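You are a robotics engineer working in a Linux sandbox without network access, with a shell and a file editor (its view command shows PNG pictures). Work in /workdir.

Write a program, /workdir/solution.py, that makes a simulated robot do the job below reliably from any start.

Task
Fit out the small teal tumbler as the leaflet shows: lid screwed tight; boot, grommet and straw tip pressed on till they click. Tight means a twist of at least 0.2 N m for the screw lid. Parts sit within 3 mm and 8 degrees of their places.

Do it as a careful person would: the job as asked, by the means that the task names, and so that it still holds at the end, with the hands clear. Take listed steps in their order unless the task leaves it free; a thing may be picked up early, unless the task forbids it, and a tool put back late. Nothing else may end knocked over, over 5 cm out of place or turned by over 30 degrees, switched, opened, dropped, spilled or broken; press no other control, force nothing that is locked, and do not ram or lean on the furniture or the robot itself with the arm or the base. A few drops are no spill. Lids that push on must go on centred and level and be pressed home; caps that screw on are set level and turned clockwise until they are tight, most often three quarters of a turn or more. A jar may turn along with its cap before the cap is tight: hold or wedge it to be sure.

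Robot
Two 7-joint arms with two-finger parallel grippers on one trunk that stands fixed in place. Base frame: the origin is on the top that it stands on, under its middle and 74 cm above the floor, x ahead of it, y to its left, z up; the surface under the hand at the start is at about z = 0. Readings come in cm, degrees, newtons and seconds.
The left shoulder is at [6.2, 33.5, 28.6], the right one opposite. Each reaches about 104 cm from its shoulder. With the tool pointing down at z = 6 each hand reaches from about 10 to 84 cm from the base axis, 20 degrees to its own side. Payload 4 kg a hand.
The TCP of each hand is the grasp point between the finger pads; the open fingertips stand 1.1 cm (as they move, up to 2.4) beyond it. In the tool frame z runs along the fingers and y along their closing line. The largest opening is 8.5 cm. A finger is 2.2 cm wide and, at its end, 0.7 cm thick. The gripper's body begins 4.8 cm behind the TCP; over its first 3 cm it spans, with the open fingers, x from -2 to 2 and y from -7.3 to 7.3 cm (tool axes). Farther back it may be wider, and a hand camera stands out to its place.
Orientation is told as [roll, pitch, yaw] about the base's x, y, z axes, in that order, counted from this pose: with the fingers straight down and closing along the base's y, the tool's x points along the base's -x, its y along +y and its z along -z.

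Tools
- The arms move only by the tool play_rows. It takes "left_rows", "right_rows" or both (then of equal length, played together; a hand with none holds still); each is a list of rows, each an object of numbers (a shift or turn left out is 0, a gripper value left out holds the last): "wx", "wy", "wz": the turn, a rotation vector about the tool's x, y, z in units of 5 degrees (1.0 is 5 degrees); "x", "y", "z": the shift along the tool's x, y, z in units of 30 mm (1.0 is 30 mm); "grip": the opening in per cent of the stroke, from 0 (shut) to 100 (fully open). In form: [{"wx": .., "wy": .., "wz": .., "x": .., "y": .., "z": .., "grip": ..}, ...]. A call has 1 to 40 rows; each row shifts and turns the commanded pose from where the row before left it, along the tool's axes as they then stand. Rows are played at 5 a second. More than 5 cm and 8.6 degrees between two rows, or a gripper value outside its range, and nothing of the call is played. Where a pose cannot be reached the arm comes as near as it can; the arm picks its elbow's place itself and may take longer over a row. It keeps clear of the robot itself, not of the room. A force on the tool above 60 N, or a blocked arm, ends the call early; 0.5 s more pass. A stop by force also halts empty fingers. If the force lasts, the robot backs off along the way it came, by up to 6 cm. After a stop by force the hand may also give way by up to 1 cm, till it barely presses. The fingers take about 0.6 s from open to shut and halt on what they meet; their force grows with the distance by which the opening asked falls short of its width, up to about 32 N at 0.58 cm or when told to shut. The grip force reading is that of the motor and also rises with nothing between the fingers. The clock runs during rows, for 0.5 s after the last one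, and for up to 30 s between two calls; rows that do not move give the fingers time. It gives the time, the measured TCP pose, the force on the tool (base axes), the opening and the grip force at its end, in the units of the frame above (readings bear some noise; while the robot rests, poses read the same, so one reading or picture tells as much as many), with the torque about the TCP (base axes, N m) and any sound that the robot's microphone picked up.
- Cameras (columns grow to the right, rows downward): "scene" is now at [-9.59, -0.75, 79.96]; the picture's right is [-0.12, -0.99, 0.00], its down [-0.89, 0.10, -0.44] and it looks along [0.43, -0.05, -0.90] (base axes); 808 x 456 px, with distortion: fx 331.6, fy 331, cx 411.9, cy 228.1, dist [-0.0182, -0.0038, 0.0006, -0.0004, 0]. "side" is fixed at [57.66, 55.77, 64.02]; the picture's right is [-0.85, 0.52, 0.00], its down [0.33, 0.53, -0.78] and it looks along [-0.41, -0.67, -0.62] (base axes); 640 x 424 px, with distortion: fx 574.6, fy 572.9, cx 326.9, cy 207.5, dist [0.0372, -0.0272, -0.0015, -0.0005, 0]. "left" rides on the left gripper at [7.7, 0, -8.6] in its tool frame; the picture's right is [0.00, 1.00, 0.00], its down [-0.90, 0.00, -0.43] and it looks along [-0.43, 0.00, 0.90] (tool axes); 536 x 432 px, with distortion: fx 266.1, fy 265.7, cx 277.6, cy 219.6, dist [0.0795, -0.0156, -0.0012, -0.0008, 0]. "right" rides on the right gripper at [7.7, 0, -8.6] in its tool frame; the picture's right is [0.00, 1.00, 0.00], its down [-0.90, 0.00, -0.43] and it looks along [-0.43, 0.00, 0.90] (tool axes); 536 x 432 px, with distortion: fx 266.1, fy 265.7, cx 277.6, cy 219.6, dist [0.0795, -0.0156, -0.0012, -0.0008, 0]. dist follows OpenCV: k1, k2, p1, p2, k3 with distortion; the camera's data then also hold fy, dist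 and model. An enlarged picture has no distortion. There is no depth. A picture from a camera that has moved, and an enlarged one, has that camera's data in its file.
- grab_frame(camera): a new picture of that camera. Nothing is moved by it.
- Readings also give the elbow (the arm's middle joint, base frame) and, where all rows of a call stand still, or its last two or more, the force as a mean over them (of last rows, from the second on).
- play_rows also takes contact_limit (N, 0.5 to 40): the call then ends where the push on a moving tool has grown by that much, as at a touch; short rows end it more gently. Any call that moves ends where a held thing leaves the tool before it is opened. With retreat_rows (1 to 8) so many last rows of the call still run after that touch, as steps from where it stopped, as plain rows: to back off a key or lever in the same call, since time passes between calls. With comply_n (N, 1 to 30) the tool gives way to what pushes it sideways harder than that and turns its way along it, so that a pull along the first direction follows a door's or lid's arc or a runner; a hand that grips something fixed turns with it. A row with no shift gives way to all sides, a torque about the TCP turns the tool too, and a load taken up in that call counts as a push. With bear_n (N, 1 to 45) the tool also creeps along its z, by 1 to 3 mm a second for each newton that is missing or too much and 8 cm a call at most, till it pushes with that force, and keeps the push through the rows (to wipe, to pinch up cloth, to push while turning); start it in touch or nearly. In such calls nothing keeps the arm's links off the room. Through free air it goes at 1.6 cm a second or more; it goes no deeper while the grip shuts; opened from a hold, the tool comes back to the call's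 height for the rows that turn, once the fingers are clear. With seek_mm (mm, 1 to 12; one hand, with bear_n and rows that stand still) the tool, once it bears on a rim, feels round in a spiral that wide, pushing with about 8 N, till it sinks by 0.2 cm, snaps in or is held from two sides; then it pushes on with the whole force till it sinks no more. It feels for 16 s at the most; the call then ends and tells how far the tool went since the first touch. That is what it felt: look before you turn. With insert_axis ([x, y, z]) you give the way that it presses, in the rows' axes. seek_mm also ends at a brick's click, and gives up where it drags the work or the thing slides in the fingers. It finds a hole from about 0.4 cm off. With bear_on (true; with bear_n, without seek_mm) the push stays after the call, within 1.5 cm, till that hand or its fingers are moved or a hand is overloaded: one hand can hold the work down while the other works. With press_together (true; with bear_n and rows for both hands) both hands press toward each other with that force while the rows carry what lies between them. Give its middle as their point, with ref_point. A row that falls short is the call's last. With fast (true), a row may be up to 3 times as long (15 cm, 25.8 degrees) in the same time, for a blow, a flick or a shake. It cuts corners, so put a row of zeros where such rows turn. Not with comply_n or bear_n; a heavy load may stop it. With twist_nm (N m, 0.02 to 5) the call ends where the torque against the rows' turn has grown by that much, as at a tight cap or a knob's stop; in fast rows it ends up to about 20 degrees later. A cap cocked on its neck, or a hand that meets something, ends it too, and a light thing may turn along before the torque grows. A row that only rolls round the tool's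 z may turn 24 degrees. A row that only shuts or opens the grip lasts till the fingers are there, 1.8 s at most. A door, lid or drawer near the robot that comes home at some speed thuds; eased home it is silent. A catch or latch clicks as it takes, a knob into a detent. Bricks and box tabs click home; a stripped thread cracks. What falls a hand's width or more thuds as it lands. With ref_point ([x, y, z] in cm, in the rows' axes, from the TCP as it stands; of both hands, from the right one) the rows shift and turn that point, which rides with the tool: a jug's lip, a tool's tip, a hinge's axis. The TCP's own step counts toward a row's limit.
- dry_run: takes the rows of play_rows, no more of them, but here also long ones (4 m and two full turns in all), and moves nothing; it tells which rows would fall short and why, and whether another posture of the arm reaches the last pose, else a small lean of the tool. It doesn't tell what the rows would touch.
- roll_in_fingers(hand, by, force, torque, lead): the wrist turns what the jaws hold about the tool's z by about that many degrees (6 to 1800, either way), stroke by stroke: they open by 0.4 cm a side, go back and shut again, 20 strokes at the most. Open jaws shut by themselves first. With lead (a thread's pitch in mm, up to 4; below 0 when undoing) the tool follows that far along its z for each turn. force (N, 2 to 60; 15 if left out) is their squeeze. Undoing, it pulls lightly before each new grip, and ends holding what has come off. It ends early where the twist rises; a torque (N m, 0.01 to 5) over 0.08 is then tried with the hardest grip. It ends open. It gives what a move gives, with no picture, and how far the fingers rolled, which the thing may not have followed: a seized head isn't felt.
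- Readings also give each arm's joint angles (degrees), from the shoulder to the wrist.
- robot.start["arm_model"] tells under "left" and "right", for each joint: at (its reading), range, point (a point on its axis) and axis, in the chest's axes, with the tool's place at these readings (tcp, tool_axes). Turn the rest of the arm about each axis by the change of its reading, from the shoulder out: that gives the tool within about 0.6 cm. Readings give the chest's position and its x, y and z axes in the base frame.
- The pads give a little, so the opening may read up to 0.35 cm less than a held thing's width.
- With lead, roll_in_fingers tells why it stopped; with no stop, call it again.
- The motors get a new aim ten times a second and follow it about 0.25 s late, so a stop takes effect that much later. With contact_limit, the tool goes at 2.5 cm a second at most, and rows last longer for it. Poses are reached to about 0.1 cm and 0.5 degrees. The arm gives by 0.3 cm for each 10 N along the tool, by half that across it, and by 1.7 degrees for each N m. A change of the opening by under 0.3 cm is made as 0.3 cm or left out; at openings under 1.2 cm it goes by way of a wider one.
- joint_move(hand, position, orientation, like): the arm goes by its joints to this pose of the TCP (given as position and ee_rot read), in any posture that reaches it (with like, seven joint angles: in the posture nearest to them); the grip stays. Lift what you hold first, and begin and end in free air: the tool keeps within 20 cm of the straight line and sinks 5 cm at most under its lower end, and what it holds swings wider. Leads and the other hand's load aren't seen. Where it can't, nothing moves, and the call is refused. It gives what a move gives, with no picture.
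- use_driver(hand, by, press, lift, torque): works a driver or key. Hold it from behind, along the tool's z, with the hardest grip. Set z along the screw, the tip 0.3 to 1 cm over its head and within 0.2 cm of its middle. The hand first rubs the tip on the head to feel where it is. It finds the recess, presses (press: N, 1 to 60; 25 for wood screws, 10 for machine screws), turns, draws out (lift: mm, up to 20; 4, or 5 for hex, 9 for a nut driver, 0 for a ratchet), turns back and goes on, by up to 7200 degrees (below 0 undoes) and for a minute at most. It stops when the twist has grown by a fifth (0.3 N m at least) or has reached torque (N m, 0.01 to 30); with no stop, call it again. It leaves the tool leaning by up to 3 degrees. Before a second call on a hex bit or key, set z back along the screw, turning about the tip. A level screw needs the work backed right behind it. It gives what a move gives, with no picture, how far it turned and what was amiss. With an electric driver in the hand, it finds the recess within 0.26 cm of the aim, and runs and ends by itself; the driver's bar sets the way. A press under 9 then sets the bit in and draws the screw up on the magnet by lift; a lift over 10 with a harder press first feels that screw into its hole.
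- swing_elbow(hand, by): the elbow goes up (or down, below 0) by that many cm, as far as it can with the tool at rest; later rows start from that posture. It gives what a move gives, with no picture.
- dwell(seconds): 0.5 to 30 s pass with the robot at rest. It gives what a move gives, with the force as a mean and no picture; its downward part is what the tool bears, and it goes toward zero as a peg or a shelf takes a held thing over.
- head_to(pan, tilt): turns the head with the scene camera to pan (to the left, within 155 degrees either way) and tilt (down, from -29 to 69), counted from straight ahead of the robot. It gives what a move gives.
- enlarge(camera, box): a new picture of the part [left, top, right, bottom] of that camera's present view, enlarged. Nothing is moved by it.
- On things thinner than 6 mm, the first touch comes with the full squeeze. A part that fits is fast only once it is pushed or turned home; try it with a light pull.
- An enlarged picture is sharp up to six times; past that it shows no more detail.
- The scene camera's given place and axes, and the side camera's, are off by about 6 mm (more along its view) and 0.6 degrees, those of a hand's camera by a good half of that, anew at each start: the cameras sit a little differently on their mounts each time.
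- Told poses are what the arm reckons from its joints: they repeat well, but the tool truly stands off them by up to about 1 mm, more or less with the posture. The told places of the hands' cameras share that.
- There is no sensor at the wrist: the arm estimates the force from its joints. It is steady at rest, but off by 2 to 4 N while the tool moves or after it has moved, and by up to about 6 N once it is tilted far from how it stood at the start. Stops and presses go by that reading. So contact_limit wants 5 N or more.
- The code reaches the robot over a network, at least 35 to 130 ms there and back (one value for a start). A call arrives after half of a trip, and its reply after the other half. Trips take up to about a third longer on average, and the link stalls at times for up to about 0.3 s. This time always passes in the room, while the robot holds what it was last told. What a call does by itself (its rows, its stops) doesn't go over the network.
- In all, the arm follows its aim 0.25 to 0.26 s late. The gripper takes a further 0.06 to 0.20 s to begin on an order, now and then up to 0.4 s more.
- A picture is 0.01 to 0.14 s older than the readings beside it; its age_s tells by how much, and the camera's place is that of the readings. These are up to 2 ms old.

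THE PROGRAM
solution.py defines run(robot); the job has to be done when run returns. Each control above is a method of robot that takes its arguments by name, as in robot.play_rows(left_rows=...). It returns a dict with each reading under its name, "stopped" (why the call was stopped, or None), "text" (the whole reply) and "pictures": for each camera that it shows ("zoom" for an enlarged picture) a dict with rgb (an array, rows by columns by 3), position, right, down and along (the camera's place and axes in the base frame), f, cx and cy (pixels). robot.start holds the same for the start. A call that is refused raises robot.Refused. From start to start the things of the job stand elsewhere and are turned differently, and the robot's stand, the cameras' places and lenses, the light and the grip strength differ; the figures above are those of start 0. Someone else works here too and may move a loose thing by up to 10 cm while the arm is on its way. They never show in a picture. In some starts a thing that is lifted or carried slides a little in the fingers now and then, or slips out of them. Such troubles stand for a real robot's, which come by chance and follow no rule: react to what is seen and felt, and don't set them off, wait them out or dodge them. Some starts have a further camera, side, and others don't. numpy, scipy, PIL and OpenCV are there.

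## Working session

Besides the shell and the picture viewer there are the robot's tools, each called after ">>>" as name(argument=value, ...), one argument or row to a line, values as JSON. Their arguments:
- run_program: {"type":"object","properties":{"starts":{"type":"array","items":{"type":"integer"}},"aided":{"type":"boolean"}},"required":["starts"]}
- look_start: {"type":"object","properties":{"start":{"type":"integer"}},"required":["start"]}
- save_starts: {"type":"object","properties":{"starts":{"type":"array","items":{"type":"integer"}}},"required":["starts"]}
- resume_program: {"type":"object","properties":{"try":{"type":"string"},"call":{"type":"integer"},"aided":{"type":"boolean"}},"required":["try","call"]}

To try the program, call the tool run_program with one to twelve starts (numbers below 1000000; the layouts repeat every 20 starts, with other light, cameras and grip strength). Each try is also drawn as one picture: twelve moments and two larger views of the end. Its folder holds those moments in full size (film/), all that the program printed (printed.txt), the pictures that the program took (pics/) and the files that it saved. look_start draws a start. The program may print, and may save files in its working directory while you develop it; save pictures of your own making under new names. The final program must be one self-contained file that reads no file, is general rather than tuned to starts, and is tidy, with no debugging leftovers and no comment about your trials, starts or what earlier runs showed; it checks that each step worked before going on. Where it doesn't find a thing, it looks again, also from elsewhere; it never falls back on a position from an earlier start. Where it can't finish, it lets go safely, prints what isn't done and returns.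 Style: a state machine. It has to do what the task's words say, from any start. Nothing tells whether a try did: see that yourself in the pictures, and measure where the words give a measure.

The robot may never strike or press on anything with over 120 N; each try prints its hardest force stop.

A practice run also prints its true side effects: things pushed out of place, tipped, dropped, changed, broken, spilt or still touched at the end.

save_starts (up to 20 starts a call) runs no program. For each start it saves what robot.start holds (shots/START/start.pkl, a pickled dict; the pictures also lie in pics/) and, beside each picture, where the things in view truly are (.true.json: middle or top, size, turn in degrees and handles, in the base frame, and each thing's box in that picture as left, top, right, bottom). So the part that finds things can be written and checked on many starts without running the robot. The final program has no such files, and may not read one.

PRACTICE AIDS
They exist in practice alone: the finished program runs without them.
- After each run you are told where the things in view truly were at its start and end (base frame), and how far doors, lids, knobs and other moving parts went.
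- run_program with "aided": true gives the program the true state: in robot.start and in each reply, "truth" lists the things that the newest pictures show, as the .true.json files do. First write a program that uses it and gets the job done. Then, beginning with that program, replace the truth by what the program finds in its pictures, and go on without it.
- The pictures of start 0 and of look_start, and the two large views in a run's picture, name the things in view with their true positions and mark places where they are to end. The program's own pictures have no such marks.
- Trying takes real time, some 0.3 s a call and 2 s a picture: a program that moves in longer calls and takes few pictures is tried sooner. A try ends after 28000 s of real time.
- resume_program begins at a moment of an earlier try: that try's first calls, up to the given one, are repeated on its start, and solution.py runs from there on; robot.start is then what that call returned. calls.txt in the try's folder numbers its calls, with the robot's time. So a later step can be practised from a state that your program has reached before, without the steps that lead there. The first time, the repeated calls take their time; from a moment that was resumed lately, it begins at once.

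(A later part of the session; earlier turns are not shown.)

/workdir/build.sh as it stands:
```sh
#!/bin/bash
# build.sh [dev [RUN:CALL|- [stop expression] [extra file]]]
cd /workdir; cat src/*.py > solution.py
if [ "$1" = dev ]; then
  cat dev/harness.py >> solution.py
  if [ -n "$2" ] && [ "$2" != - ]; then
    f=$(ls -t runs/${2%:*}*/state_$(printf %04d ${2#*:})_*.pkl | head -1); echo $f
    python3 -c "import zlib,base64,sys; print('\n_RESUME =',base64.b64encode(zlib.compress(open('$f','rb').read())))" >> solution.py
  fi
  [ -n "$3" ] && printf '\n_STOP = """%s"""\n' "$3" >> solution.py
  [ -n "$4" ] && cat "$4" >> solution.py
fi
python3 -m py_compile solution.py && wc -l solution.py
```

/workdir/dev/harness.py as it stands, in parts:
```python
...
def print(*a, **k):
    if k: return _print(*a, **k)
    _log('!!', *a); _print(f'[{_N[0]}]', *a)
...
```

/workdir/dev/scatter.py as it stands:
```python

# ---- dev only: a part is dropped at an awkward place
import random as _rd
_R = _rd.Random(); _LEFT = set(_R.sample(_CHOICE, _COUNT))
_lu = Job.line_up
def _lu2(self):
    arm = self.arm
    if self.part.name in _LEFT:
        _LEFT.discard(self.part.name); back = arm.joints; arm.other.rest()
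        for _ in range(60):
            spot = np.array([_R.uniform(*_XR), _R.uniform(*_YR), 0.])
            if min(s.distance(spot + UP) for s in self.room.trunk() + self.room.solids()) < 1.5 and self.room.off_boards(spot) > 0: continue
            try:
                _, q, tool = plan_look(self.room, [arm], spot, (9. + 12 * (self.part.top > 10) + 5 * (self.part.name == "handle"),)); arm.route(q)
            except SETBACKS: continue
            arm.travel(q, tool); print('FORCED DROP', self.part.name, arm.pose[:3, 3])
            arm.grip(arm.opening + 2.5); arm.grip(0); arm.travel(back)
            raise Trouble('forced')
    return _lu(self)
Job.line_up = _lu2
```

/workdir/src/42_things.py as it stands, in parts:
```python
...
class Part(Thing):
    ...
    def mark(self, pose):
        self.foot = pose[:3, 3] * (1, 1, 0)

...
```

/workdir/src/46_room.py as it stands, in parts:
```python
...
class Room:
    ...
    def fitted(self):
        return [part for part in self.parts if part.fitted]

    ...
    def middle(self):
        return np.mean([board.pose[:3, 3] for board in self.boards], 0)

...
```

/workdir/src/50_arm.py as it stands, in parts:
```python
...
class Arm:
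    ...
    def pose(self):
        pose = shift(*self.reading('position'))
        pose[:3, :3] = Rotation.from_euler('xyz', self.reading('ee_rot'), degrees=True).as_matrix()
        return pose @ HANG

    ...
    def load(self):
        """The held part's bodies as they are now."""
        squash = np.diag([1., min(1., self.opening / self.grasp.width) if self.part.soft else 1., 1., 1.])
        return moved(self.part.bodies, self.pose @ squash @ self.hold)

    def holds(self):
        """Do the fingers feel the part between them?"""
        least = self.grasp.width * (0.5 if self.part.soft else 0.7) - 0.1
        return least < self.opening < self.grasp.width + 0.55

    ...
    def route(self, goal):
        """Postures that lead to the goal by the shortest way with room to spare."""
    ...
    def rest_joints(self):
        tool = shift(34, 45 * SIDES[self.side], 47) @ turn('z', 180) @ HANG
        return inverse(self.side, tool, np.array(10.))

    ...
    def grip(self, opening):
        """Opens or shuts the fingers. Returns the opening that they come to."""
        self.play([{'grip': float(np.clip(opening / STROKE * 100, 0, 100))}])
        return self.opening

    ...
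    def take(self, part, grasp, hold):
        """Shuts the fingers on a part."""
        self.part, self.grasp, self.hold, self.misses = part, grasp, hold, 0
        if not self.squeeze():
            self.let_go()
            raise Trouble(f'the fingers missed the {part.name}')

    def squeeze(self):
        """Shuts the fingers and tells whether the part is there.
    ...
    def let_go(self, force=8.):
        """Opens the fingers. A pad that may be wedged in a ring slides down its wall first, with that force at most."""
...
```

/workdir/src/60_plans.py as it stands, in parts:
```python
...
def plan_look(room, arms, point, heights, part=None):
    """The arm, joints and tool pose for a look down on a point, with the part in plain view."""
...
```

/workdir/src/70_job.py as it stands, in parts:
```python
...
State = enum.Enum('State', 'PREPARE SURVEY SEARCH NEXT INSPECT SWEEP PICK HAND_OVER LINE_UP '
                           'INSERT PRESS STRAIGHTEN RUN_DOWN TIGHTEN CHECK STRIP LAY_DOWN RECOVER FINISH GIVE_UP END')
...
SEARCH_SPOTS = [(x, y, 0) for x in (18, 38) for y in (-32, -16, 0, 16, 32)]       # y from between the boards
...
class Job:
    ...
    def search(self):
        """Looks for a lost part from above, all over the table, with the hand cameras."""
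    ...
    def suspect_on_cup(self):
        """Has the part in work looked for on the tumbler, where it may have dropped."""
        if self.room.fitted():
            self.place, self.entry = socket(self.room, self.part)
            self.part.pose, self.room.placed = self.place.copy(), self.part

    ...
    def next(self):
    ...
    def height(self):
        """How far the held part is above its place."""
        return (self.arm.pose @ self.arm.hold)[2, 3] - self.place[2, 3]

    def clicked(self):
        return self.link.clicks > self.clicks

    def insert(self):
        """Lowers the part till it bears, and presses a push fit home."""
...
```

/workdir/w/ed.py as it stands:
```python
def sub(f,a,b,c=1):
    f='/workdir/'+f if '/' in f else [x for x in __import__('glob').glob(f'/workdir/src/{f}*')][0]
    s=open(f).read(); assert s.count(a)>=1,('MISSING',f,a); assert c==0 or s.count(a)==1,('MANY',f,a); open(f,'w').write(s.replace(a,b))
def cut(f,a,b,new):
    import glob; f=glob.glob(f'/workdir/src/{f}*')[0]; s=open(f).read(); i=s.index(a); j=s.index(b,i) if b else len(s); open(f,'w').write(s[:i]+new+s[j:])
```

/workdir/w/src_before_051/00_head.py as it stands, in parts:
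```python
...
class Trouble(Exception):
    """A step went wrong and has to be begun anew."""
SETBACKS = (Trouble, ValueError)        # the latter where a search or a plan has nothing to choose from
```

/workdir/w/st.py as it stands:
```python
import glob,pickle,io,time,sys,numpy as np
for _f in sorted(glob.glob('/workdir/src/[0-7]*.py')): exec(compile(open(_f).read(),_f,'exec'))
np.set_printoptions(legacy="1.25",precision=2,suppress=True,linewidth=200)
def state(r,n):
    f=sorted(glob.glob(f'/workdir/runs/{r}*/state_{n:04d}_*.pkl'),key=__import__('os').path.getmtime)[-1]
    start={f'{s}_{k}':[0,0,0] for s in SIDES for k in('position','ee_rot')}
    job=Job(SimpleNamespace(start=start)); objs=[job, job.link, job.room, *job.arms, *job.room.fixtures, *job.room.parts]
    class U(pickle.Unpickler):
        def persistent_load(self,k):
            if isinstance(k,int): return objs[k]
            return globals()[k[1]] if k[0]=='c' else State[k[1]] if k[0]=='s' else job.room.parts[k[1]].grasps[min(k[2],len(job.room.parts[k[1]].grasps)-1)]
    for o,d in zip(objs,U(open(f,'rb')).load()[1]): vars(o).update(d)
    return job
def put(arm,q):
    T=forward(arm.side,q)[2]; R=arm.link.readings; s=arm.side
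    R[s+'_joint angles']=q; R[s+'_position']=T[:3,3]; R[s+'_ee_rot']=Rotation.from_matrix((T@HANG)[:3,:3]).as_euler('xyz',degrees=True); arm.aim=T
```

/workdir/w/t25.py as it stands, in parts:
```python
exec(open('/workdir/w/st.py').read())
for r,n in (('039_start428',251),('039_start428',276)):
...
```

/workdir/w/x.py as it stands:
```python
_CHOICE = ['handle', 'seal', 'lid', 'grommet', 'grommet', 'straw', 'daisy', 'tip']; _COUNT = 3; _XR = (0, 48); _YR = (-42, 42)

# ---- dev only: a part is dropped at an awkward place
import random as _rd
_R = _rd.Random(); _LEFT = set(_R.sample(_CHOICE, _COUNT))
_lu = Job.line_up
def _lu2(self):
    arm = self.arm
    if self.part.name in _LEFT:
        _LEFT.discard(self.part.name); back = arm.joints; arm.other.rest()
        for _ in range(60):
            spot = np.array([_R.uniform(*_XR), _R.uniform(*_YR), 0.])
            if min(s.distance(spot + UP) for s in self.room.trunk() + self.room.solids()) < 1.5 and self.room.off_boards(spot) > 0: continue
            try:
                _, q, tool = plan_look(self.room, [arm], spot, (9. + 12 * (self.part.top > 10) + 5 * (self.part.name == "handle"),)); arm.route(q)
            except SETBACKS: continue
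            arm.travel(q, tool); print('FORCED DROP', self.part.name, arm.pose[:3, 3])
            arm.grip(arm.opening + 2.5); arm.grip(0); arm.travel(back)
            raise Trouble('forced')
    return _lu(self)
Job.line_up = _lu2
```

View /workdir/w/m.png

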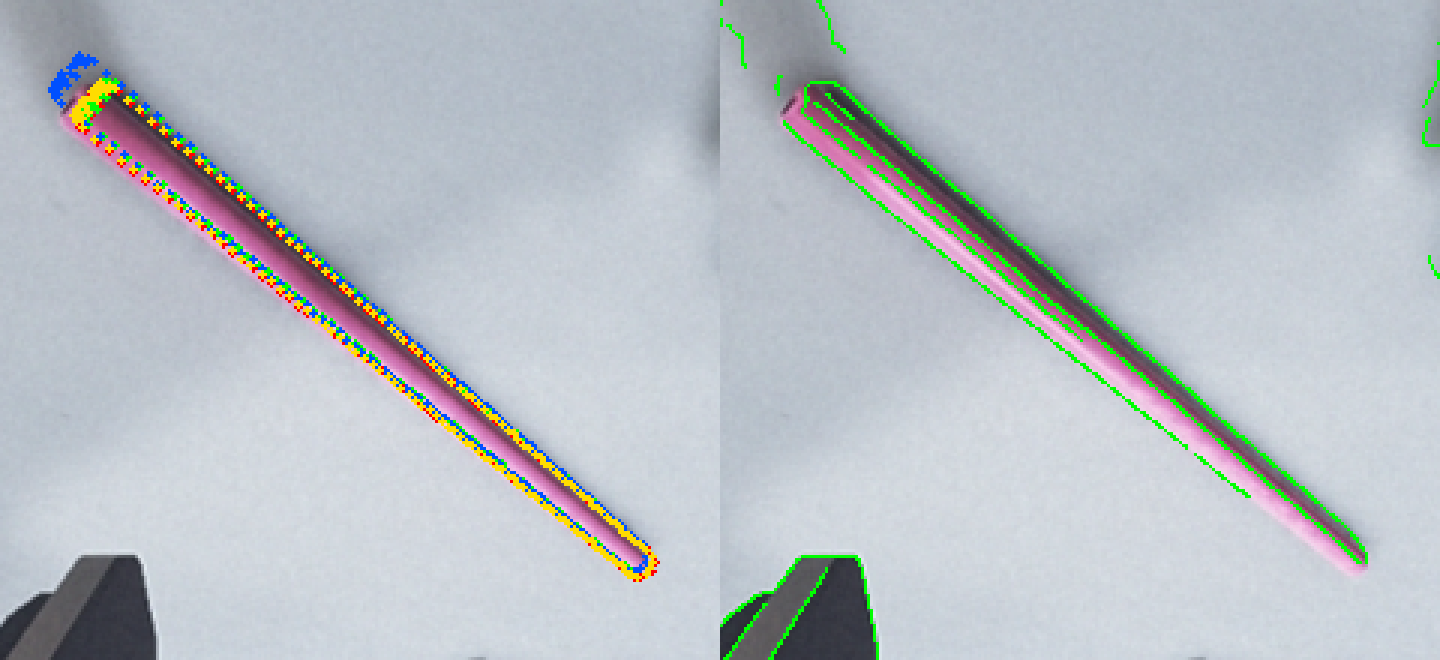

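```bash
cd /workdir; cat > w/daisy.py <<'E'
import glob,re,sys
for f in sorted(glob.glob('runs/04[6-9]*/log.txt')+glob.glob('runs/05*/log.txt')):
    L=open(f).read().split('\n'); st=None
    for i,l in enumerate(L):
        if l.startswith('== '): st=l.split()[1:3]
        if st and st[1]==sys.argv[1] and st[0] in('pick','hand_over') and ' grip0.0 ' in l:
            w=float(re.search(r' w=([\d.]+)',l)[1]); F=re.search(r'F=\[(.*?)\]',l)[1]; r=re.search(r' r=\[(.*?)\]',l)[1]; z=re.search(r' p=\[(.*?)\]',l)[1].split(',')[2]
            nx=[re.search(r' w=([\d.]+)',m)[1] for m in L[i+1:i+8] if re.match(r'  \d+ [lr] ',m)][:3]
            tr=next((m for m in L[i+1:i+400] if m.startswith(('!!','== check'))),'')
            if w<float(sys.argv[2]) or not tr.startswith('== check'): print(f.split('/')[1],st[0],w,nx,'z',z,'r',r,'F',F,tr[:60])
            else: print('ok',w,end=' ')
E
python3 w/daisy.py daisy 3.0 | sed 's/ok //g' | cut -c1-260
```

```text
3.51 047_start476 pick 2.52 ['3.35', '3.35', '3.35'] z  16.98 r 0.1, 0.4, 42.6 F -0.9, 1.4, 0.9 !! straw: it has moved
047_start476 pick 2.48 ['3.35', '3.28', '3.28'] z  2.53 r -0.1, 0.1, -75.3 F -0.8, -0.9, 0.0 !! daisy: the daisy is not seen in the fingers
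047_start476 pick 2.52 ['3.38', '3.35', '3.35'] z  2.54 r 0.1, 0.0, 44.6 F -0.1, -1.5, 0.2 == check daisy [995]
048_start480 pick 3.53 ['3.53', '3.53', '3.53'] z  4.94 r -0.1, -0.1, 132.7 F 1.1, -0.1, -1.4 !! FORCED DROP daisy [22.06 -1.06 25.75]
048_start480 pick 2.44 ['3.4', '3.4', '3.4'] z  2.57 r -0.1, 0.0, -116.0 F 0.5, 0.5, -2.3 == check daisy [522]
048_start482 pick 3.53 ['3.53', '3.53', '3.53'] z  4.9 r 0.0, 0.0, 153.3 F -0.7, -1.2, -0.1 !! FORCED DROP daisy [ 27.32 -14.1   25.79]
3.53 048_start484 pick 3.52 ['3.52', '3.52', '3.52'] z  4.86 r 0.2, -0.1, 95.0 F -0.2, -0.5, 1.2 !! FORCED DROP daisy [27.35 -7.21 25.7 ]
048_start484 pick 2.37 ['3.36', '3.36', '3.36'] z  2.55 r 0.1, 0.1, -16.6 F -0.4, -1.5, 0.3 == check daisy [503]
3.52 048_start491 pick 3.53 ['3.53', '3.53', '3.46'] z  4.87 r 0.0, 0.1, -159.3 F 1.3, 1.2, 1.8 !! FORCED DROP daisy [30.38 -4.14 25.69]
3.53 048_start494 pick 3.51 ['3.51', '3.51', '3.51'] z  4.87 r -0.1, 0.0, 13.5 F 0.0, -1.4, 1.3 !! FORCED DROP daisy [17.01 11.98 25.81]
3.51 048_start495 pick 3.52 ['3.52', '4.48', '0.0'] z  4.85 r 0.3, 0.1, 26.2 F 1.5, 1.0, 0.6 !! FORCED DROP daisy [ 23.1  -18.26   8.89]
048_start495 pick 0.0 ['0.0', '3.0', '8.53'] z  8.87 r 0.3, 0.1, 26.2 F 1.9, 0.3, -0.2 !! daisy: it slipped out of the fingers
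3.52 3.53 3.53 3.52 3.53 3.53 3.52 3.53 3.51 054_start560 pick 3.51 ['3.51', '3.51', '3.51'] z  4.9 r 0.1, 0.1, 12.4 F 2.1, -1.7, 1.2 !! FORCED DROP daisy [28.63 12.7   8.98]
054_start560 pick 2.35 ['3.32', '3.35'] z  3.56 r 30.0, 0.1, 42.2 F 0.3, -1.8, 3.4 !! daisy: the daisy is not seen in the fingers
054_start560 hand_over 2.43 ['3.27', '5.08', '5.13'] z  21.97 r -70.7, 16.5, -161.6 F -0.2, 1.9, 2.6 !! daisy: the daisy is not seen in the fingers
054_start560 pick 2.4 ['3.35', '3.35', '3.35'] z  4.39 r 0.0, -0.1, 165.6 F -0.3, 0.0, 3.1 == check daisy [781]
3.51 3.52 3.52 054_start566 pick 3.53 ['3.53', '3.53', '3.53'] z  4.9 r 0.2, -0.1, -28.6 F -1.4, -0.2, 0.6 !! FORCED DROP daisy [38.89 41.81  8.98]
054_start567 pick 3.51 ['3.51', '3.51', '3.51'] z  4.89 r -0.1, -0.1, 92.0 F -0.1, -1.3, 1.7 !! FORCED DROP daisy [ 10.66 -20.56   8.19]
054_start567 pick 1.81 ['3.33', '3.33', '3.33'] z  3.5 r -0.4, 19.8, -6.0 F -0.4, 2.5, 11.1 !! daisy: the daisy is not seen in the fingers
054_start567 pick 2.43 ['3.36', '3.4', '3.4'] z  2.82 r -0.2, 20.0, 118.0 F 0.5, -0.2, 1.6 == check daisy [589]
3.52 
```

```bash
cd /workdir; python3 w/daisy.py boot 7 | cut -c1-150 | awk '{print $1,$2,$3,$4,$5,$6,$7,$8}' | head -40; for p in grommet tip; do echo; echo $p; python3 w/daisy.py $p 0.1 | sed 's/ok //g' | cut -c1-200 | head -24; done
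```

```text
048_start484 pick 4.45 ['6.11', '6.08', '6.08'] z 2.93
048_start491 pick 4.44 ['6.12', '6.09', '6.09'] z 2.88
048_start495 pick 4.6 ['6.2', '6.04', '6.04'] z 2.9
048_start495 pick 4.6 ['6.12', '6.08', '6.08'] z 2.79
051_start535 pick 4.44 ['6.12', '6.07', '6.07'] z 2.96
052_start544 pick 4.43 ['6.12', '6.08', '6.08'] z 2.87
052_start551 pick 4.48 ['6.13', '6.08', '6.08'] z 2.84
052_start555 pick 4.48 ['6.16', '6.13', '6.13'] z 2.97

grommet
1.44 048_start480 pick 1.47 ['1.47', '2.48', '0.0'] z  4.62 r -0.1, -0.2, -119.7 F 0.4, 0.9, 0.0 !! FORCED DROP grommet [ 25.53 -11.45   8.64]
048_start480 pick 0.0 ['8.53', '0.0', '3.0'] z  8.63 r -0.1, -0.2, -119.7 F 0.3, 0.9, -1.0 !! grommet: it slipped out of the fingers
1.55 1.48 1.44 048_start488 pick 1.44 ['1.44'] z  3.34 r 0.0, -8.5, 93.0 F 0.2, -1.4, 2.7 !! FORCED DROP grommet [36.85  3.94  7.3 ]
048_start488 pick 1.4 ['1.4', '2.4', '0.0'] z  3.29 r -0.1, -36.5, -114.8 F 0.3, 1.0, 1.6 !! FORCED DROP grommet [36.85  3.94  7.3 ]
048_start488 pick 0.0 ['0.0', '3.0', '8.52'] z  7.3 r -0.1, -36.5, -114.8 F -0.1, -1.2, -1.4 !! grommet: it slipped out of the fingers
0.88 1.28 048_start491 pick 1.4 ['1.4'] z  3.37 r 0.2, -8.4, 78.2 F -1.2, 0.0, 4.0 !! FORCED DROP grommet [27.82 30.04  7.42]
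048_start491 pick 1.36 ['1.36', '2.42', '0.0'] z  3.54 r 0.2, 0.0, 165.1 F 0.2, 1.3, 2.0 !! FORCED DROP grommet [27.82 30.04  7.42]
048_start491 pick 0.0 ['5.08', '0.0', '3.01'] z  7.4 r 0.2, 0.0, 165.1 F -0.5, 0.3, -0.7 !! grommet: it slipped out of the fingers
0.84 1.75 048_start492 pick 1.4 ['1.4', '1.4'] z  3.12 r 12.4, 20.0, 87.2 F -2.1, 1.3, -0.2 !! FORCED DROP grommet [30.   -5.82 21.31]
1.36 1.36 048_start494 pick 1.35 ['1.35', '1.35'] z  4.65 r 0.3, -0.2, 75.6 F 1.0, 0.7, -1.4 !! FORCED DROP grommet [17.02  1.86 17.92]
1.35 048_start495 pick 0.92 ['0.92', '0.92'] z  3.45 r 0.0, -0.1, -106.0 F -1.6, -0.9, 5.1 !! FORCED DROP grommet [18.63  5.25 19.81]
048_start495 hand_over 1.96 ['2.6', '2.6', '2.6'] z  22.79 r 129.9, -73.9, 149.4 F 2.6, -3.4, 1.4 !! FORCED DROP grommet [18.63  5.25 19.81]
1.48 048_start498 pick 1.37 ['1.37', '1.37', '1.37'] z  4.63 r 0.2, 0.2, -150.2 F -0.7, 1.0, 0.9 !! FORCED DROP grommet [31.53 -1.74 21.72]
1.37 1.49 1.44 1.36 0.89 1.87 052_start540 pick 1.4 ['1.4', '1.4', '1.4'] z  4.35 r 0.0, -0.2, 165.1 F -0.6, 0.9, -0.1 !! FORCED DROP grommet [ 0.12 15.    8.98]
1.44 052_start542 pick 1.43 ['1.43', '1.43', '1.43'] z  4.3 r -0.2, 0.0, 104.7 F 1.0, -1.1, 0.6 !! FORCED DROP grommet [ -1.27 -11.04   9.  ]
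1.43 052_start544 pick 1.44 ['1.44', '1.44', '1.44'] z  3.14 r 0.1, -0.2, 89.4 F -0.4, 1.0, 0.4 !! FORCED DROP grommet [ 9.99 15.01  8.19]
1.4 1.4 052_start548 pick 1.44 ['1.44'] z  3.22 r 0.1, -8.3, 92.9 F 0.8, 1.5, 0.6 !! FORCED DROP grommet [  0.48 -16.53   9.  ]
052_start548 pick 1.4 ['1.36', '1.4', '1.4'] z  3.3 r -0.4, -21.6, -102.6 F 0.7, 2.3, 0.9 !! FORCED DROP grommet [  0.48 -16.53   9.  ]
1.4 052_start551 pick 1.4 ['1.4'] z  3.33 r -0.4, -9.0, 78.9 F 1.9, -0.6, 1.6 !! FORCED DROP grommet [ 8.1  -7.03  9.  ]
052_start551 pick 1.37 ['1.37', '1.37', '1.37'] z  3.15 r 0.0, 0.1, 61.7 F 0.1, -1.3, -2.5 !! FORCED DROP grommet [ 8.1  -7.03  9.  ]
1.37 052_start555 pick 0.89 ['0.89'] z  3.42 r 0.0, 0.0, -105.8 F -0.4, 0.7, 0.6 !! FORCED DROP grommet [ 0.48 14.73  8.97]
052_start555 hand_over 1.59 ['2.67', '2.67', '2.67'] z  29.28 r -48.9, -73.8, 137.8 F 2.6, -0.8, 1.2 !! FORCED DROP grommet [ 0.48 14.73  8.97]
052_start555 hand_over 0.0 ['0.0', '0.0', '0.0'] z  9.0 r 0.0, 0.0, 0.1 F -0.6, -0.9, 0.9 !! grommet: forced
1.43 1.4 054_start561 pick 1.4 ['1.4', '1.4', '1.4'] z  4.36 r -0.1, -0.2, 60.7 F 0.8, 0.9, 1.4 !! FORCED DROP grommet [ 24.9  -33.3    8.14]

tip
1.26 047_start476 pick 1.3 ['1.3', '1.3', '1.3'] z  5.79 r -27.9, 15.1, -76.7 F -1.4, 0.3, 3.7 !! tip: the straw is not where it was
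047_start476 pick 0.83 ['0.83', '0.83', '0.83'] z  19.64 r 1.2, 1.3, 164.7 F 1.0, 2.1, -0.5 !! daisy: it has moved
0.79 048_start480 pick 1.28 ['1.28', '1.28'] z  5.85 r -0.1, 0.0, 88.8 F -0.4, -0.3, -2.7 !! FORCED DROP tip [ 22.4  -12.06  19.7 ]
0.92 048_start482 pick 1.29 ['1.29', '1.29'] z  5.69 r 0.0, 19.9, -13.3 F -0.1, 0.9, 0.0 !! FORCED DROP tip [ 27.8  -14.31  26.56]
0.87 1.09 1.25 1.28 1.27 1.27 1.28 1.3 1.24 052_start540 pick 1.28 ['1.28', '1.28', '1.28'] z  5.87 r 0.0, -0.2, 86.4 F 1.0, -0.9, 2.1 !! FORCED DROP tip [  3.95 -17.15   8.94]
0.8 052_start542 pick 1.29 ['1.29', '1.29', '1.29'] z  5.73 r 0.1, -20.0, 102.7 F 1.0, -0.4, 1.3 !! FORCED DROP tip [ -1.76 -11.5    9.04]
0.87 0.92 052_start544 pick 1.22 ['1.22', '1.22', '1.22'] z  5.88 r -0.1, 0.1, 64.8 F -1.0, 0.8, -0.2 !! FORCED DROP tip [11.59 12.35  8.19]
0.79 052_start548 pick 1.24 ['1.24', '1.24', '1.24'] z  5.8 r 0.1, -0.1, 146.0 F 0.1, 1.3, -0.1 !! FORCED DROP tip [  4.01 -13.68   9.04]
0.8 052_start551 pick 1.29 ['1.29', '1.29', '1.29'] z  5.85 r 0.2, 0.0, 130.2 F 1.6, 0.6, 2.5 !! FORCED DROP tip [ 9.92 15.48  8.17]
0.84 0.95 052_start555 pick 1.27 ['1.27', '1.27', '1.27'] z  5.86 r 0.1, 0.0, 82.8 F -0.7, -1.2, -0.6 !! FORCED DROP tip [2.64 9.24 8.19]
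052_start555 pick 0.84 ['0.84'] z  2.57 r 0.0, -39.1, -5.8 F -0.9, -0.6, 0.2 !! tip: the left arm finds no free way
053_start555 pick 0.89 ['0.89'] z  2.73 r -0.1, -23.7, -5.9 F -0.2, -2.5, -0.7 !! tip: the left arm finds no free way
0.89 054_start560 pick 1.27 ['1.27', '1.27', '1.27'] z  5.97 r 0.1, 0.0, 84.2 F -0.9, -0.9, 1.5 !! FORCED DROP tip [  0.69 -11.66   8.97]
0.81 054_start561 pick 1.27 ['1.27', '1.27', '1.27'] z  5.78 r 0.1, 0.0, 32.9 F 1.2, -1.4, 0.9 !! FORCED DROP tip [15.46 14.05  8.13]
0.84 0.84 1.28 1.28 1.27 1.28 
```

```bash
cd /workdir; cat > w/others.py <<'E'
import glob,json,numpy as np
job={'silicone boot','small teal tumbler','ring handle','seal ring','screw lid','straw grommet','drinking straw','daisy topper','straw tip'}
for s in range(20):
    T={}
    for f in glob.glob(f'shots/{s}/pics/*.true.json'):
        j=json.load(open(f)); j=j if isinstance(j,list) else j.get('things',j)
        for t in j: T[t['name']]=t
    b=[t['centre'] for n,t in T.items() if 'board' in n]; m=np.mean(b,0)
    print(s,'mid',m[:2].round(0),[(n[:9],round(t['centre'][0]),round(t['centre'][1]-m[1]),round(max(t['size'][:2]))) for n,t in T.items() if n not in job and 'board' not in n and 'centre' in t and 'leaf' not in n and abs(t['centre'][1]-m[1])>25])
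E
python3 w/others.py | cut -c1-230
```

```text
0 mid [29.  1.] []
1 mid [28.  7.] []
2 mid [34. -9.] [('mica tub', 66, -63, 5)]
3 mid [26. -3.] [('mica tub', 56, -64, 5)]
4 mid [ 29. -10.] [('mica tub', 62, -62, 5)]
5 mid [28. -2.] [('mica tub', 62, -60, 5)]
6 mid [28. -5.] [('mica tub', 62, -62, 5)]
7 mid [29. -6.] [('mica tub', 62, -61, 5)]
8 mid [28.  0.] []
9 mid [32. -1.] []
10 mid [32. -0.] []
11 mid [28. -7.] [('mica tub', 62, -60, 5)]
12 mid [29. -0.] []
13 mid [29. -1.] [('mica tub', 62, -61, 5)]
14 mid [23. 11.] [('mica tub', 56, 62, 5)]
15 mid [31.  0.] [('mica tub', 62, -62, 5)]
16 mid [29.  1.] []
17 mid [34. -1.] []
18 mid [35. -4.] []
19 mid [28.  1.] [('mica tub', 62, -63, 5)]
```

```bash
cd /workdir; cp -r src w/src_before_055; cat > w/e1.py <<'E'
import sys; sys.path.insert(0,'/workdir/w')
from ed import sub,cut
sub('46',"np.abs(points[:, 1] - self.middle()[1]) < 45)","np.abs(points[:, 1] - self.middle()[1]) < 54)")
sub('46',"(2., 0.8) if part.name == 'seal'","(2., 0.) if part.name == 'seal'")
cut('70',"SEARCH_SPOTS = ","PATIENCE",'''SEARCH_SPOTS = [(x, y, 0) for x in (18, 38) for y in range(-45, 46, 15)]        # y from between the boards
NOOKS = [(0, y, 0) for y in (-48, -16, 16, 48)]                                 # beside the robot's stand
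''')
cut('50',"    def take(self","    def let_go",'''    def take(self, part, grasp, hold):
        """Shuts the fingers on a part; only lightly on one that has to stay round and gives."""
        self.part, self.grasp, self.hold, self.misses = part, grasp, hold, 0
        if not part.delicate or self.grip(grasp.width * 0.94) > grasp.width - 0.05:
            self.grip(0)
        if not self.holds():
            self.let_go()
            raise Trouble(f'the fingers missed the {part.name}')

    def holds_well(self):
        """Is the part in the fingers, as far as the camera and their opening tell, fit to be put on?"""
        return self.misses < 2 and not (self.part.delicate and self.opening < self.grasp.width - 0.5)

''')
sub('42',"""        self.soft = soft                # does it squash in the grip?
""","""        self.soft = soft                # does it squash in the grip ...
        self.delicate = soft and click is None      # ... and can it do without a hard one?
""")
sub('70',"arm.part is self.part and arm.misses < 2 and not self.stripping else State.LAY_DOWN","arm.part is self.part and arm.holds_well() and not self.stripping else State.LAY_DOWN")
sub('70',"""            if arm.part and not room.placed and not arm.squeeze():
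                arm.part.pose = None
                arm.part.mark(arm.pose @ arm.hold)
                if room.fitted() and norm(arm.part.foot[:2] - room.named['boot'].pose[:2, 3]) < 2.5:
                    self.suspect_on_cup()
""","""            if arm.part and not room.placed:
                self.feel_for_part(arm)
""")
sub('70',"""    def give_up(self):""","""    def feel_for_part(self, arm):
        \"\"\"Shuts the fingers; if they are empty, the part counts as dropped where they are.\"\"\"
        part = arm.part
        arm.grip(0)
        if not arm.holds():
            part.pose = None
            part.mark(arm.pose @ arm.hold)
            if self.room.fitted() and norm(part.foot[:2] - self.room.named['boot'].pose[:2, 3]) < 2.5:
                self.suspect_on_cup()

    def give_up(self):""")
sub('70',"""        if not self.clicked() and self.height() > (first_touch + 0.35 if part.click is None else 0.3):
""","""        play = 1.5 if part.name == 'straw' else 0.35        # a slide of the straw along itself hardly shows
        if not self.clicked() and self.height() > (first_touch + play if part.click is None else 0.3):
""")
E
python3 w/e1.py; ./build.sh; python3 w/lint.py; grep -n "squeeze" src/*.py dev/*.py
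cat > w/spots.py <<'E'
exec(open('/workdir/w/st.py').read())
import os
for r in ('054_start574','054_start561','054_start567'):
    f=sorted(glob.glob(f'/workdir/runs/{r}/state_*_inspect.pkl'))[2]; job=state(r,int(os.path.basename(f)[6:10])); room=job.room
    print(r,room.middle())
    for a in job.arms: put(a,a.rest_joints())
    for s in [*SEARCH_SPOTS + room.middle()*(0,1,0), *np.array(NOOKS)]:
        try:
            arm,q,tool=plan_look(room,job.arms,s,(21.,25.,30.)); n=len(arm.route(q)); print(s[:2].round(0),arm.side[0],n,end='; ')
        except SETBACKS as e: print(s[:2].round(0),'FAIL',e,end='; ')
    print()
E
python3 w/spots.py
```

```text
2544 solution.py
unused arg hides eye 253
unused arg outline eye 268
line 2054 121             return State.LINE_UP if arm.part is self.part an
054_start574 [23.27 11.47  0.  ]
[ 18. -34.] r 1; [ 18. -19.] r 1; [18. -4.] r 1; [18. 11.] l 1; [18. 26.] l 1; [18. 41.] l 1; [18. 56.] l 1; [ 38. -34.] r 1; [ 38. -19.] r 1; [38. -4.] r 1; [38. 11.] l 1; [38. 26.] l 1; [38. 41.] l 1; [38. 56.] l 1; [  0 -48] r 2; [  0 -16] r 1; [ 0 16] l 1; [ 0 48] l 2; 
054_start561 [28.13  7.24 -0.  ]
[ 18. -38.] r 1; [ 18. -23.] r 1; [18. -8.] r 1; [18.  7.] l 1; [18. 22.] l 1; [18. 37.] l 1; [18. 52.] l 2; [ 38. -38.] r 1; [ 38. -23.] r 1; [38. -8.] r 1; [38.  7.] l 1; [38. 22.] l 1; [38. 37.] l 1; [38. 52.] l 2; [  0 -48] r 2; [  0 -16] r 1; [ 0 16] l 1; [ 0 48] l 2; 
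054_start567 [29.33 -6.21  0.  ]
[ 18. -51.] r 1; [ 18. -36.] r 1; [ 18. -21.] r 1; [18. -6.] r 1; [18.  9.] l 1; [18. 24.] l 1; [18. 39.] l 1; [ 38. -51.] r 1; [ 38. -36.] r 1; [ 38. -21.] r 1; [38. -6.] r 1; [38.  9.] l 1; [38. 24.] l 1; [38. 39.] l 1; [  0 -48] r 3; [  0 -16] r 2; [ 0 16] l 1; [ 0 48] l 2; 
```

```bash
cd /workdir; cat > w/e2.py <<'E'
import sys; sys.path.insert(0,'/workdir/w')
from ed import sub,cut
sub('70',"""            return State.LINE_UP if arm.part is self.part and arm.holds_well() and not self.stripping else State.LAY_DOWN
""","""            goes_on = arm.part is self.part and arm.holds_well() and not self.stripping
            return State.LINE_UP if goes_on else State.LAY_DOWN
""")
E
python3 w/e2.py; ./build.sh; python3 w/lint.py; (echo "_CHOICE=['daisy']; _COUNT=1; _XR=(10,42); _YR=(-32,32)"; cat dev/scatter.py; echo "_LEFT |= set(_R.sample(['boot','handle','seal','grommet','straw'],1))") > w/x.py; ./build.sh dev - "" w/x.py
```

```text
2545 solution.py
unused arg hides eye 253
unused arg outline eye 268
2691 solution.py
```

>>> run_program(
  starts=[584,591,595,580,589,586],
  aided=true,
)

```text
start 584: the program ran to its end; ended at 979 s after 564 calls; force stops 0; side effects: none; picture: runs/055_start584/film.png
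truly, at the start (base frame, cm): silicone boot middle [24.0, -10.6, 1.3], turned -70.0 degrees; ring handle middle [23.5, 5.2, 5.9], turned -87.0 degrees; seal ring middle [23.5, 15.1, 2.9], turned -87.0 degrees; drinking straw middle [34.9, -33.8, 9.1], turned -85.0 degrees; daisy topper middle [23.6, -30.3, 3.2], turned -85.0 degrees; small teal tumbler middle [32.6, 11.7, 4.6], turned -78.0 degrees; screw lid middle [31.8, -19.7, 2.4], turned 68.0 degrees; straw grommet middle [25.7, -19.9, 0.8], turned -159.0 degrees; straw tip middle [24.0, -35.8, 3.9], turned -85.0 degrees; tumbler leaflet middle [53.2, -10.1, 13.3], turned -91.0 degrees; lid parts board middle [29.6, -29.8, 1.7], turned -85.0 degrees; cup parts board middle [29.3, 9.1, 4.6], turned -87.0 degrees; mica tub middle [61.5, -72.0, 3.5], turned -74.0 degrees
truly, at the end (base frame, cm): silicone boot middle [28.0, -7.2, 1.3], turned -101.0 degrees; ring handle middle [26.6, -6.9, 8.4], turned 165.0 degrees; seal ring middle [28.0, -7.3, 12.9], turned 170.0 degrees; drinking straw middle [28.0, -7.2, 10.1], turned -9.0 degrees; daisy topper middle [28.0, -7.3, 15.3], turned 109.0 degrees; small teal tumbler middle [28.0, -7.2, 6.8], turned -86.0 degrees; screw lid middle [28.0, -7.2, 12.8], turned -143.0 degrees; straw grommet middle [28.0, -7.2, 14.0], turned -150.0 degrees; straw tip middle [28.1, -7.2, 19.3], turned -26.0 degrees
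[130] FORCED DROP handle [ 31.03 -28.07  13.93]
[135] handle: forced
[424] FORCED DROP daisy [16.98 26.4   8.15]
[430] daisy: forced
[564] The tumbler is fitted out.
cpu 155

start 591: the program ran to its end; ended at 862 s after 536 calls; force stops 0; side effects: none; picture: runs/055_start591/film.png
truly, at the start (base frame, cm): silicone boot middle [23.2, -6.4, 1.3], turned -63.0 degrees; ring handle middle [24.9, 8.0, 5.9], turned -79.0 degrees; seal ring middle [23.6, 17.8, 2.9], turned -79.0 degrees; drinking straw middle [30.2, -31.5, 9.1], turned -100.0 degrees; daisy topper middle [20.1, -25.3, 3.2], turned -100.0 degrees; small teal tumbler middle [36.8, 21.1, 4.6], turned -108.0 degrees; screw lid middle [33.9, -19.6, 2.8], turned -175.0 degrees; straw grommet middle [24.1, -15.6, 0.9], turned -32.0 degrees; straw tip middle [19.2, -30.7, 3.9], turned -100.0 degrees; tumbler leaflet middle [56.6, -5.5, 13.3], turned -91.0 degrees; mica tub middle [61.5, -67.0, 3.5], turned -75.0 degrees; cup parts board middle [30.2, 12.7, 4.6], turned -79.0 degrees
truly, at the end (base frame, cm): silicone boot middle [23.6, -6.7, 1.3], turned -109.0 degrees; ring handle middle [22.1, -7.0, 8.4], turned -166.0 degrees; seal ring middle [23.5, -6.6, 12.9], turned -81.0 degrees; drinking straw middle [23.6, -6.6, 10.1], turned -19.0 degrees; daisy topper middle [23.5, -6.7, 15.3], turned 75.0 degrees; small teal tumbler middle [23.6, -6.7, 6.8], turned -92.0 degrees; screw lid middle [23.6, -6.7, 12.8], turned 66.0 degrees; straw grommet middle [23.6, -6.7, 14.0], turned -19.0 degrees; straw tip middle [23.6, -6.7, 19.3], turned -120.0 degrees
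[148] seal: it catches on the way in
[159] seal: it catches on the way in
[417] FORCED DROP daisy [ 13.48 -19.05   8.98]
[421] daisy: forced
[536] The tumbler is fitted out.
cpu 116

start 595: the program ran to its end; ended at 1247 s after 719 calls; force stops 0; side effects: none; picture: runs/055_start595/film.png
truly, at the start (base frame, cm): silicone boot middle [23.5, 1.7, 1.3], turned -112.0 degrees; ring handle middle [26.7, 14.2, 5.9], turned -82.0 degrees; seal ring middle [25.8, 24.1, 2.9], turned -82.0 degrees; drinking straw middle [33.8, -23.5, 9.1], turned -94.0 degrees; daisy topper middle [23.2, -18.2, 3.2], turned -94.0 degrees; small teal tumbler middle [36.1, 19.7, 4.6], turned 91.0 degrees; screw lid middle [36.2, -11.9, 2.8], turned 176.0 degrees; straw grommet middle [22.9, -5.7, 0.8], turned 177.0 degrees; straw tip middle [22.8, -23.7, 3.9], turned -94.0 degrees; tumbler leaflet middle [56.0, -0.6, 13.3], turned -89.0 degrees; cup parts board middle [32.1, 18.7, 4.6], turned -82.0 degrees; lid parts board middle [29.2, -18.6, 1.7], turned -94.0 degrees; mica tub middle [61.5, -62.0, 3.5], turned -74.0 degrees
truly, at the end (base frame, cm): silicone boot middle [33.0, 2.3, 1.3], turned -129.0 degrees; ring handle middle [31.5, 1.9, 8.4], turned -168.0 degrees; seal ring middle [32.9, 2.3, 12.9], turned -169.0 degrees; drinking straw middle [33.1, 2.3, 10.1], turned -68.0 degrees; daisy topper middle [33.0, 2.3, 15.3], turned -107.0 degrees; small teal tumbler middle [33.0, 2.3, 6.8], turned 42.0 degrees; screw lid middle [33.0, 2.3, 12.8], turned 75.0 degrees; straw grommet middle [33.0, 2.3, 14.0], turned 22.0 degrees; straw tip middle [33.0, 2.3, 19.4], turned -41.0 degrees
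[178] seal: it catches on the way in
[189] seal: it catches on the way in
[369] FORCED DROP straw [28.44 -7.06 20.99]
[373] straw: forced
[391] straw: it lies elsewhere
[401] straw: it lies elsewhere
[415] straw: it has moved
[432] straw: it lies elsewhere
[441] straw: it lies elsewhere
[450] straw: it lies elsewhere
[458] straw: it lies elsewhere
[466] straw: it lies elsewhere
[537] FORCED DROP daisy [23.75  2.26  8.17]
[542] daisy: forced
[602] daisy: no petal points along the handle
[614] daisy: no petal points along the handle
[718] The tumbler is fitted out.
cpu 224

start 580: the program ran to its end; ended at 1396 s after 831 calls; force stops 0; side effects: none; picture: runs/055_start580/film.png
truly, at the start (base frame, cm): silicone boot middle [21.5, -1.5, 1.3], turned -82.0 degrees; ring handle middle [23.3, 15.6, 5.9], turned -69.0 degrees; seal ring middle [20.2, 25.0, 2.9], turned -69.0 degrees; drinking straw middle [32.9, -24.4, 9.1], turned -108.0 degrees; daisy topper middle [23.8, -16.8, 3.2], turned -108.0 degrees; small teal tumbler middle [35.5, 17.6, 4.6], turned -57.0 degrees; screw lid middle [32.1, -15.8, 2.8], turned -73.0 degrees; straw grommet middle [25.5, -11.6, 2.0], turned -108.0 degrees; straw tip middle [22.1, -22.1, 3.9], turned -108.0 degrees; tumbler leaflet middle [54.3, -0.3, 13.3], turned -91.0 degrees; cup parts board middle [27.6, 21.1, 4.6], turned -69.0 degrees; mica tub middle [61.5, -62.0, 3.5], turned -74.0 degrees; lid parts board middle [29.5, -18.6, 1.7], turned -108.0 degrees
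truly, at the end (base frame, cm): silicone boot middle [21.8, -2.2, 1.3], turned -134.0 degrees; ring handle middle [20.4, -2.3, 8.4], turned -175.0 degrees; seal ring middle [21.8, -2.1, 12.9], turned -102.0 degrees; drinking straw middle [21.8, -2.1, 10.1], turned -37.0 degrees; daisy topper middle [21.8, -2.2, 15.3], turned -117.0 degrees; small teal tumbler middle [21.8, -2.2, 6.8], turned 178.0 degrees; screw lid middle [21.8, -2.2, 12.8], turned 149.0 degrees; straw grommet middle [21.8, -2.2, 14.0], turned -105.0 degrees; straw tip middle [21.8, -2.2, 19.4], turned -152.0 degrees
[312] FORCED DROP straw [38.48 23.12 19.01]
[317] straw: forced
[459] FORCED DROP daisy [20.    6.94  8.13]
[464] daisy: forced
[580] tip: it does not click
[659] straw: it catches on the way in
[671] straw: it catches on the way in
[831] The tumbler is fitted out.
cpu 168

start 589: the program ran to its end; ended at 879 s after 530 calls; force stops 0; side effects: none; picture: runs/055_start589/film.png
truly, at the start (base frame, cm): silicone boot middle [26.7, -0.7, 1.3], turned -74.0 degrees; ring handle middle [26.1, 17.6, 5.9], turned -97.0 degrees; seal ring middle [27.8, 27.4, 2.9], turned -97.0 degrees; drinking straw middle [35.9, -26.9, 9.1], turned -101.0 degrees; daisy topper middle [25.9, -20.5, 3.2], turned -101.0 degrees; small teal tumbler middle [37.3, 16.2, 4.6], turned -46.0 degrees; screw lid middle [40.2, -20.8, 2.8], turned 122.0 degrees; straw grommet middle [26.9, -15.1, 2.0], turned -101.0 degrees; straw tip middle [24.9, -25.9, 3.9], turned -101.0 degrees; tumbler leaflet middle [61.5, 12.9, 13.3], turned -92.0 degrees; cup parts board middle [32.5, 20.5, 4.6], turned -97.0 degrees; lid parts board middle [31.8, -21.6, 1.7], turned -101.0 degrees
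truly, at the end (base frame, cm): silicone boot middle [27.1, -0.8, 1.3], turned -116.0 degrees; ring handle middle [25.8, -1.3, 8.4], turned -164.0 degrees; seal ring middle [27.2, -0.9, 12.9], turned -110.0 degrees; drinking straw middle [27.1, -0.8, 10.1], turned -24.0 degrees; daisy topper middle [27.1, -0.8, 15.3], turned -164.0 degrees; small teal tumbler middle [27.1, -0.8, 6.8], turned -174.0 degrees; screw lid middle [27.1, -0.8, 12.8], turned 3.0 degrees; straw grommet middle [27.1, -0.8, 14.0], turned -88.0 degrees; straw tip middle [27.1, -0.8, 19.3], turned -140.0 degrees
[106] FORCED DROP handle [ 40.64 -27.68  13.99]
[111] handle: forced
[415] FORCED DROP daisy [40.35 17.85  8.99]
[419] daisy: forced
[530] The tumbler is fitted out.
cpu 162

start 586: the program ran to its end; ended at 875 s after 514 calls; force stops 0; side effects: none; picture: runs/055_start586/film.png
truly, at the start (base frame, cm): silicone boot middle [21.7, -7.6, 1.3], turned -69.0 degrees; ring handle middle [23.1, 10.5, 5.9], turned -80.0 degrees; seal ring middle [21.8, 20.4, 2.9], turned -80.0 degrees; drinking straw middle [33.7, -30.0, 9.1], turned -89.0 degrees; daisy topper middle [22.6, -25.8, 3.2], turned -89.0 degrees; small teal tumbler middle [33.4, 12.0, 4.6], turned 23.0 degrees; screw lid middle [30.1, -22.4, 2.8], turned -62.0 degrees; straw grommet middle [22.5, -20.3, 2.0], turned -89.0 degrees; straw tip middle [22.7, -31.3, 3.9], turned -89.0 degrees; tumbler leaflet middle [52.8, -10.6, 13.3], turned -90.0 degrees; mica tub middle [61.5, -67.0, 3.5], turned -74.0 degrees; lid parts board middle [28.6, -25.6, 1.7], turned -89.0 degrees; purple t-shirt middle [10.1, -74.0, 2.8], its own corners (two of the hem, then the upper outer ends) [[8.3, -80.3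, 0.2], [17.0, -77.4, 0.2], [19.7, -74.4, 0.1], [1.9, -78.4, 0.1]], the middle of its top edge [12.2, -64.0, 0.2], 20% lying open
truly, at the end (base frame, cm): silicone boot middle [22.1, -8.1, 1.3], turned -113.0 degrees; ring handle middle [20.8, -8.8, 8.4], turned -150.0 degrees; seal ring middle [22.0, -8.1, 12.9], turned -119.0 degrees; drinking straw middle [22.1, -8.0, 10.1], turned -30.0 degrees; daisy topper middle [22.0, -8.1, 15.3], turned -30.0 degrees; small teal tumbler middle [22.1, -8.1, 6.8], turned -179.0 degrees; screw lid middle [22.1, -8.1, 12.8], turned 164.0 degrees; straw grommet middle [22.1, -8.1, 14.0], turned -104.0 degrees; straw tip middle [22.1, -8.1, 19.3], turned -126.0 degrees
[145] FORCED DROP seal [31.89 -2.83  8.97]
[150] seal: forced
[393] FORCED DROP daisy [ 28.67 -13.3    8.11]
[397] daisy: forced
[514] The tumbler is fitted out.
cpu 121
```

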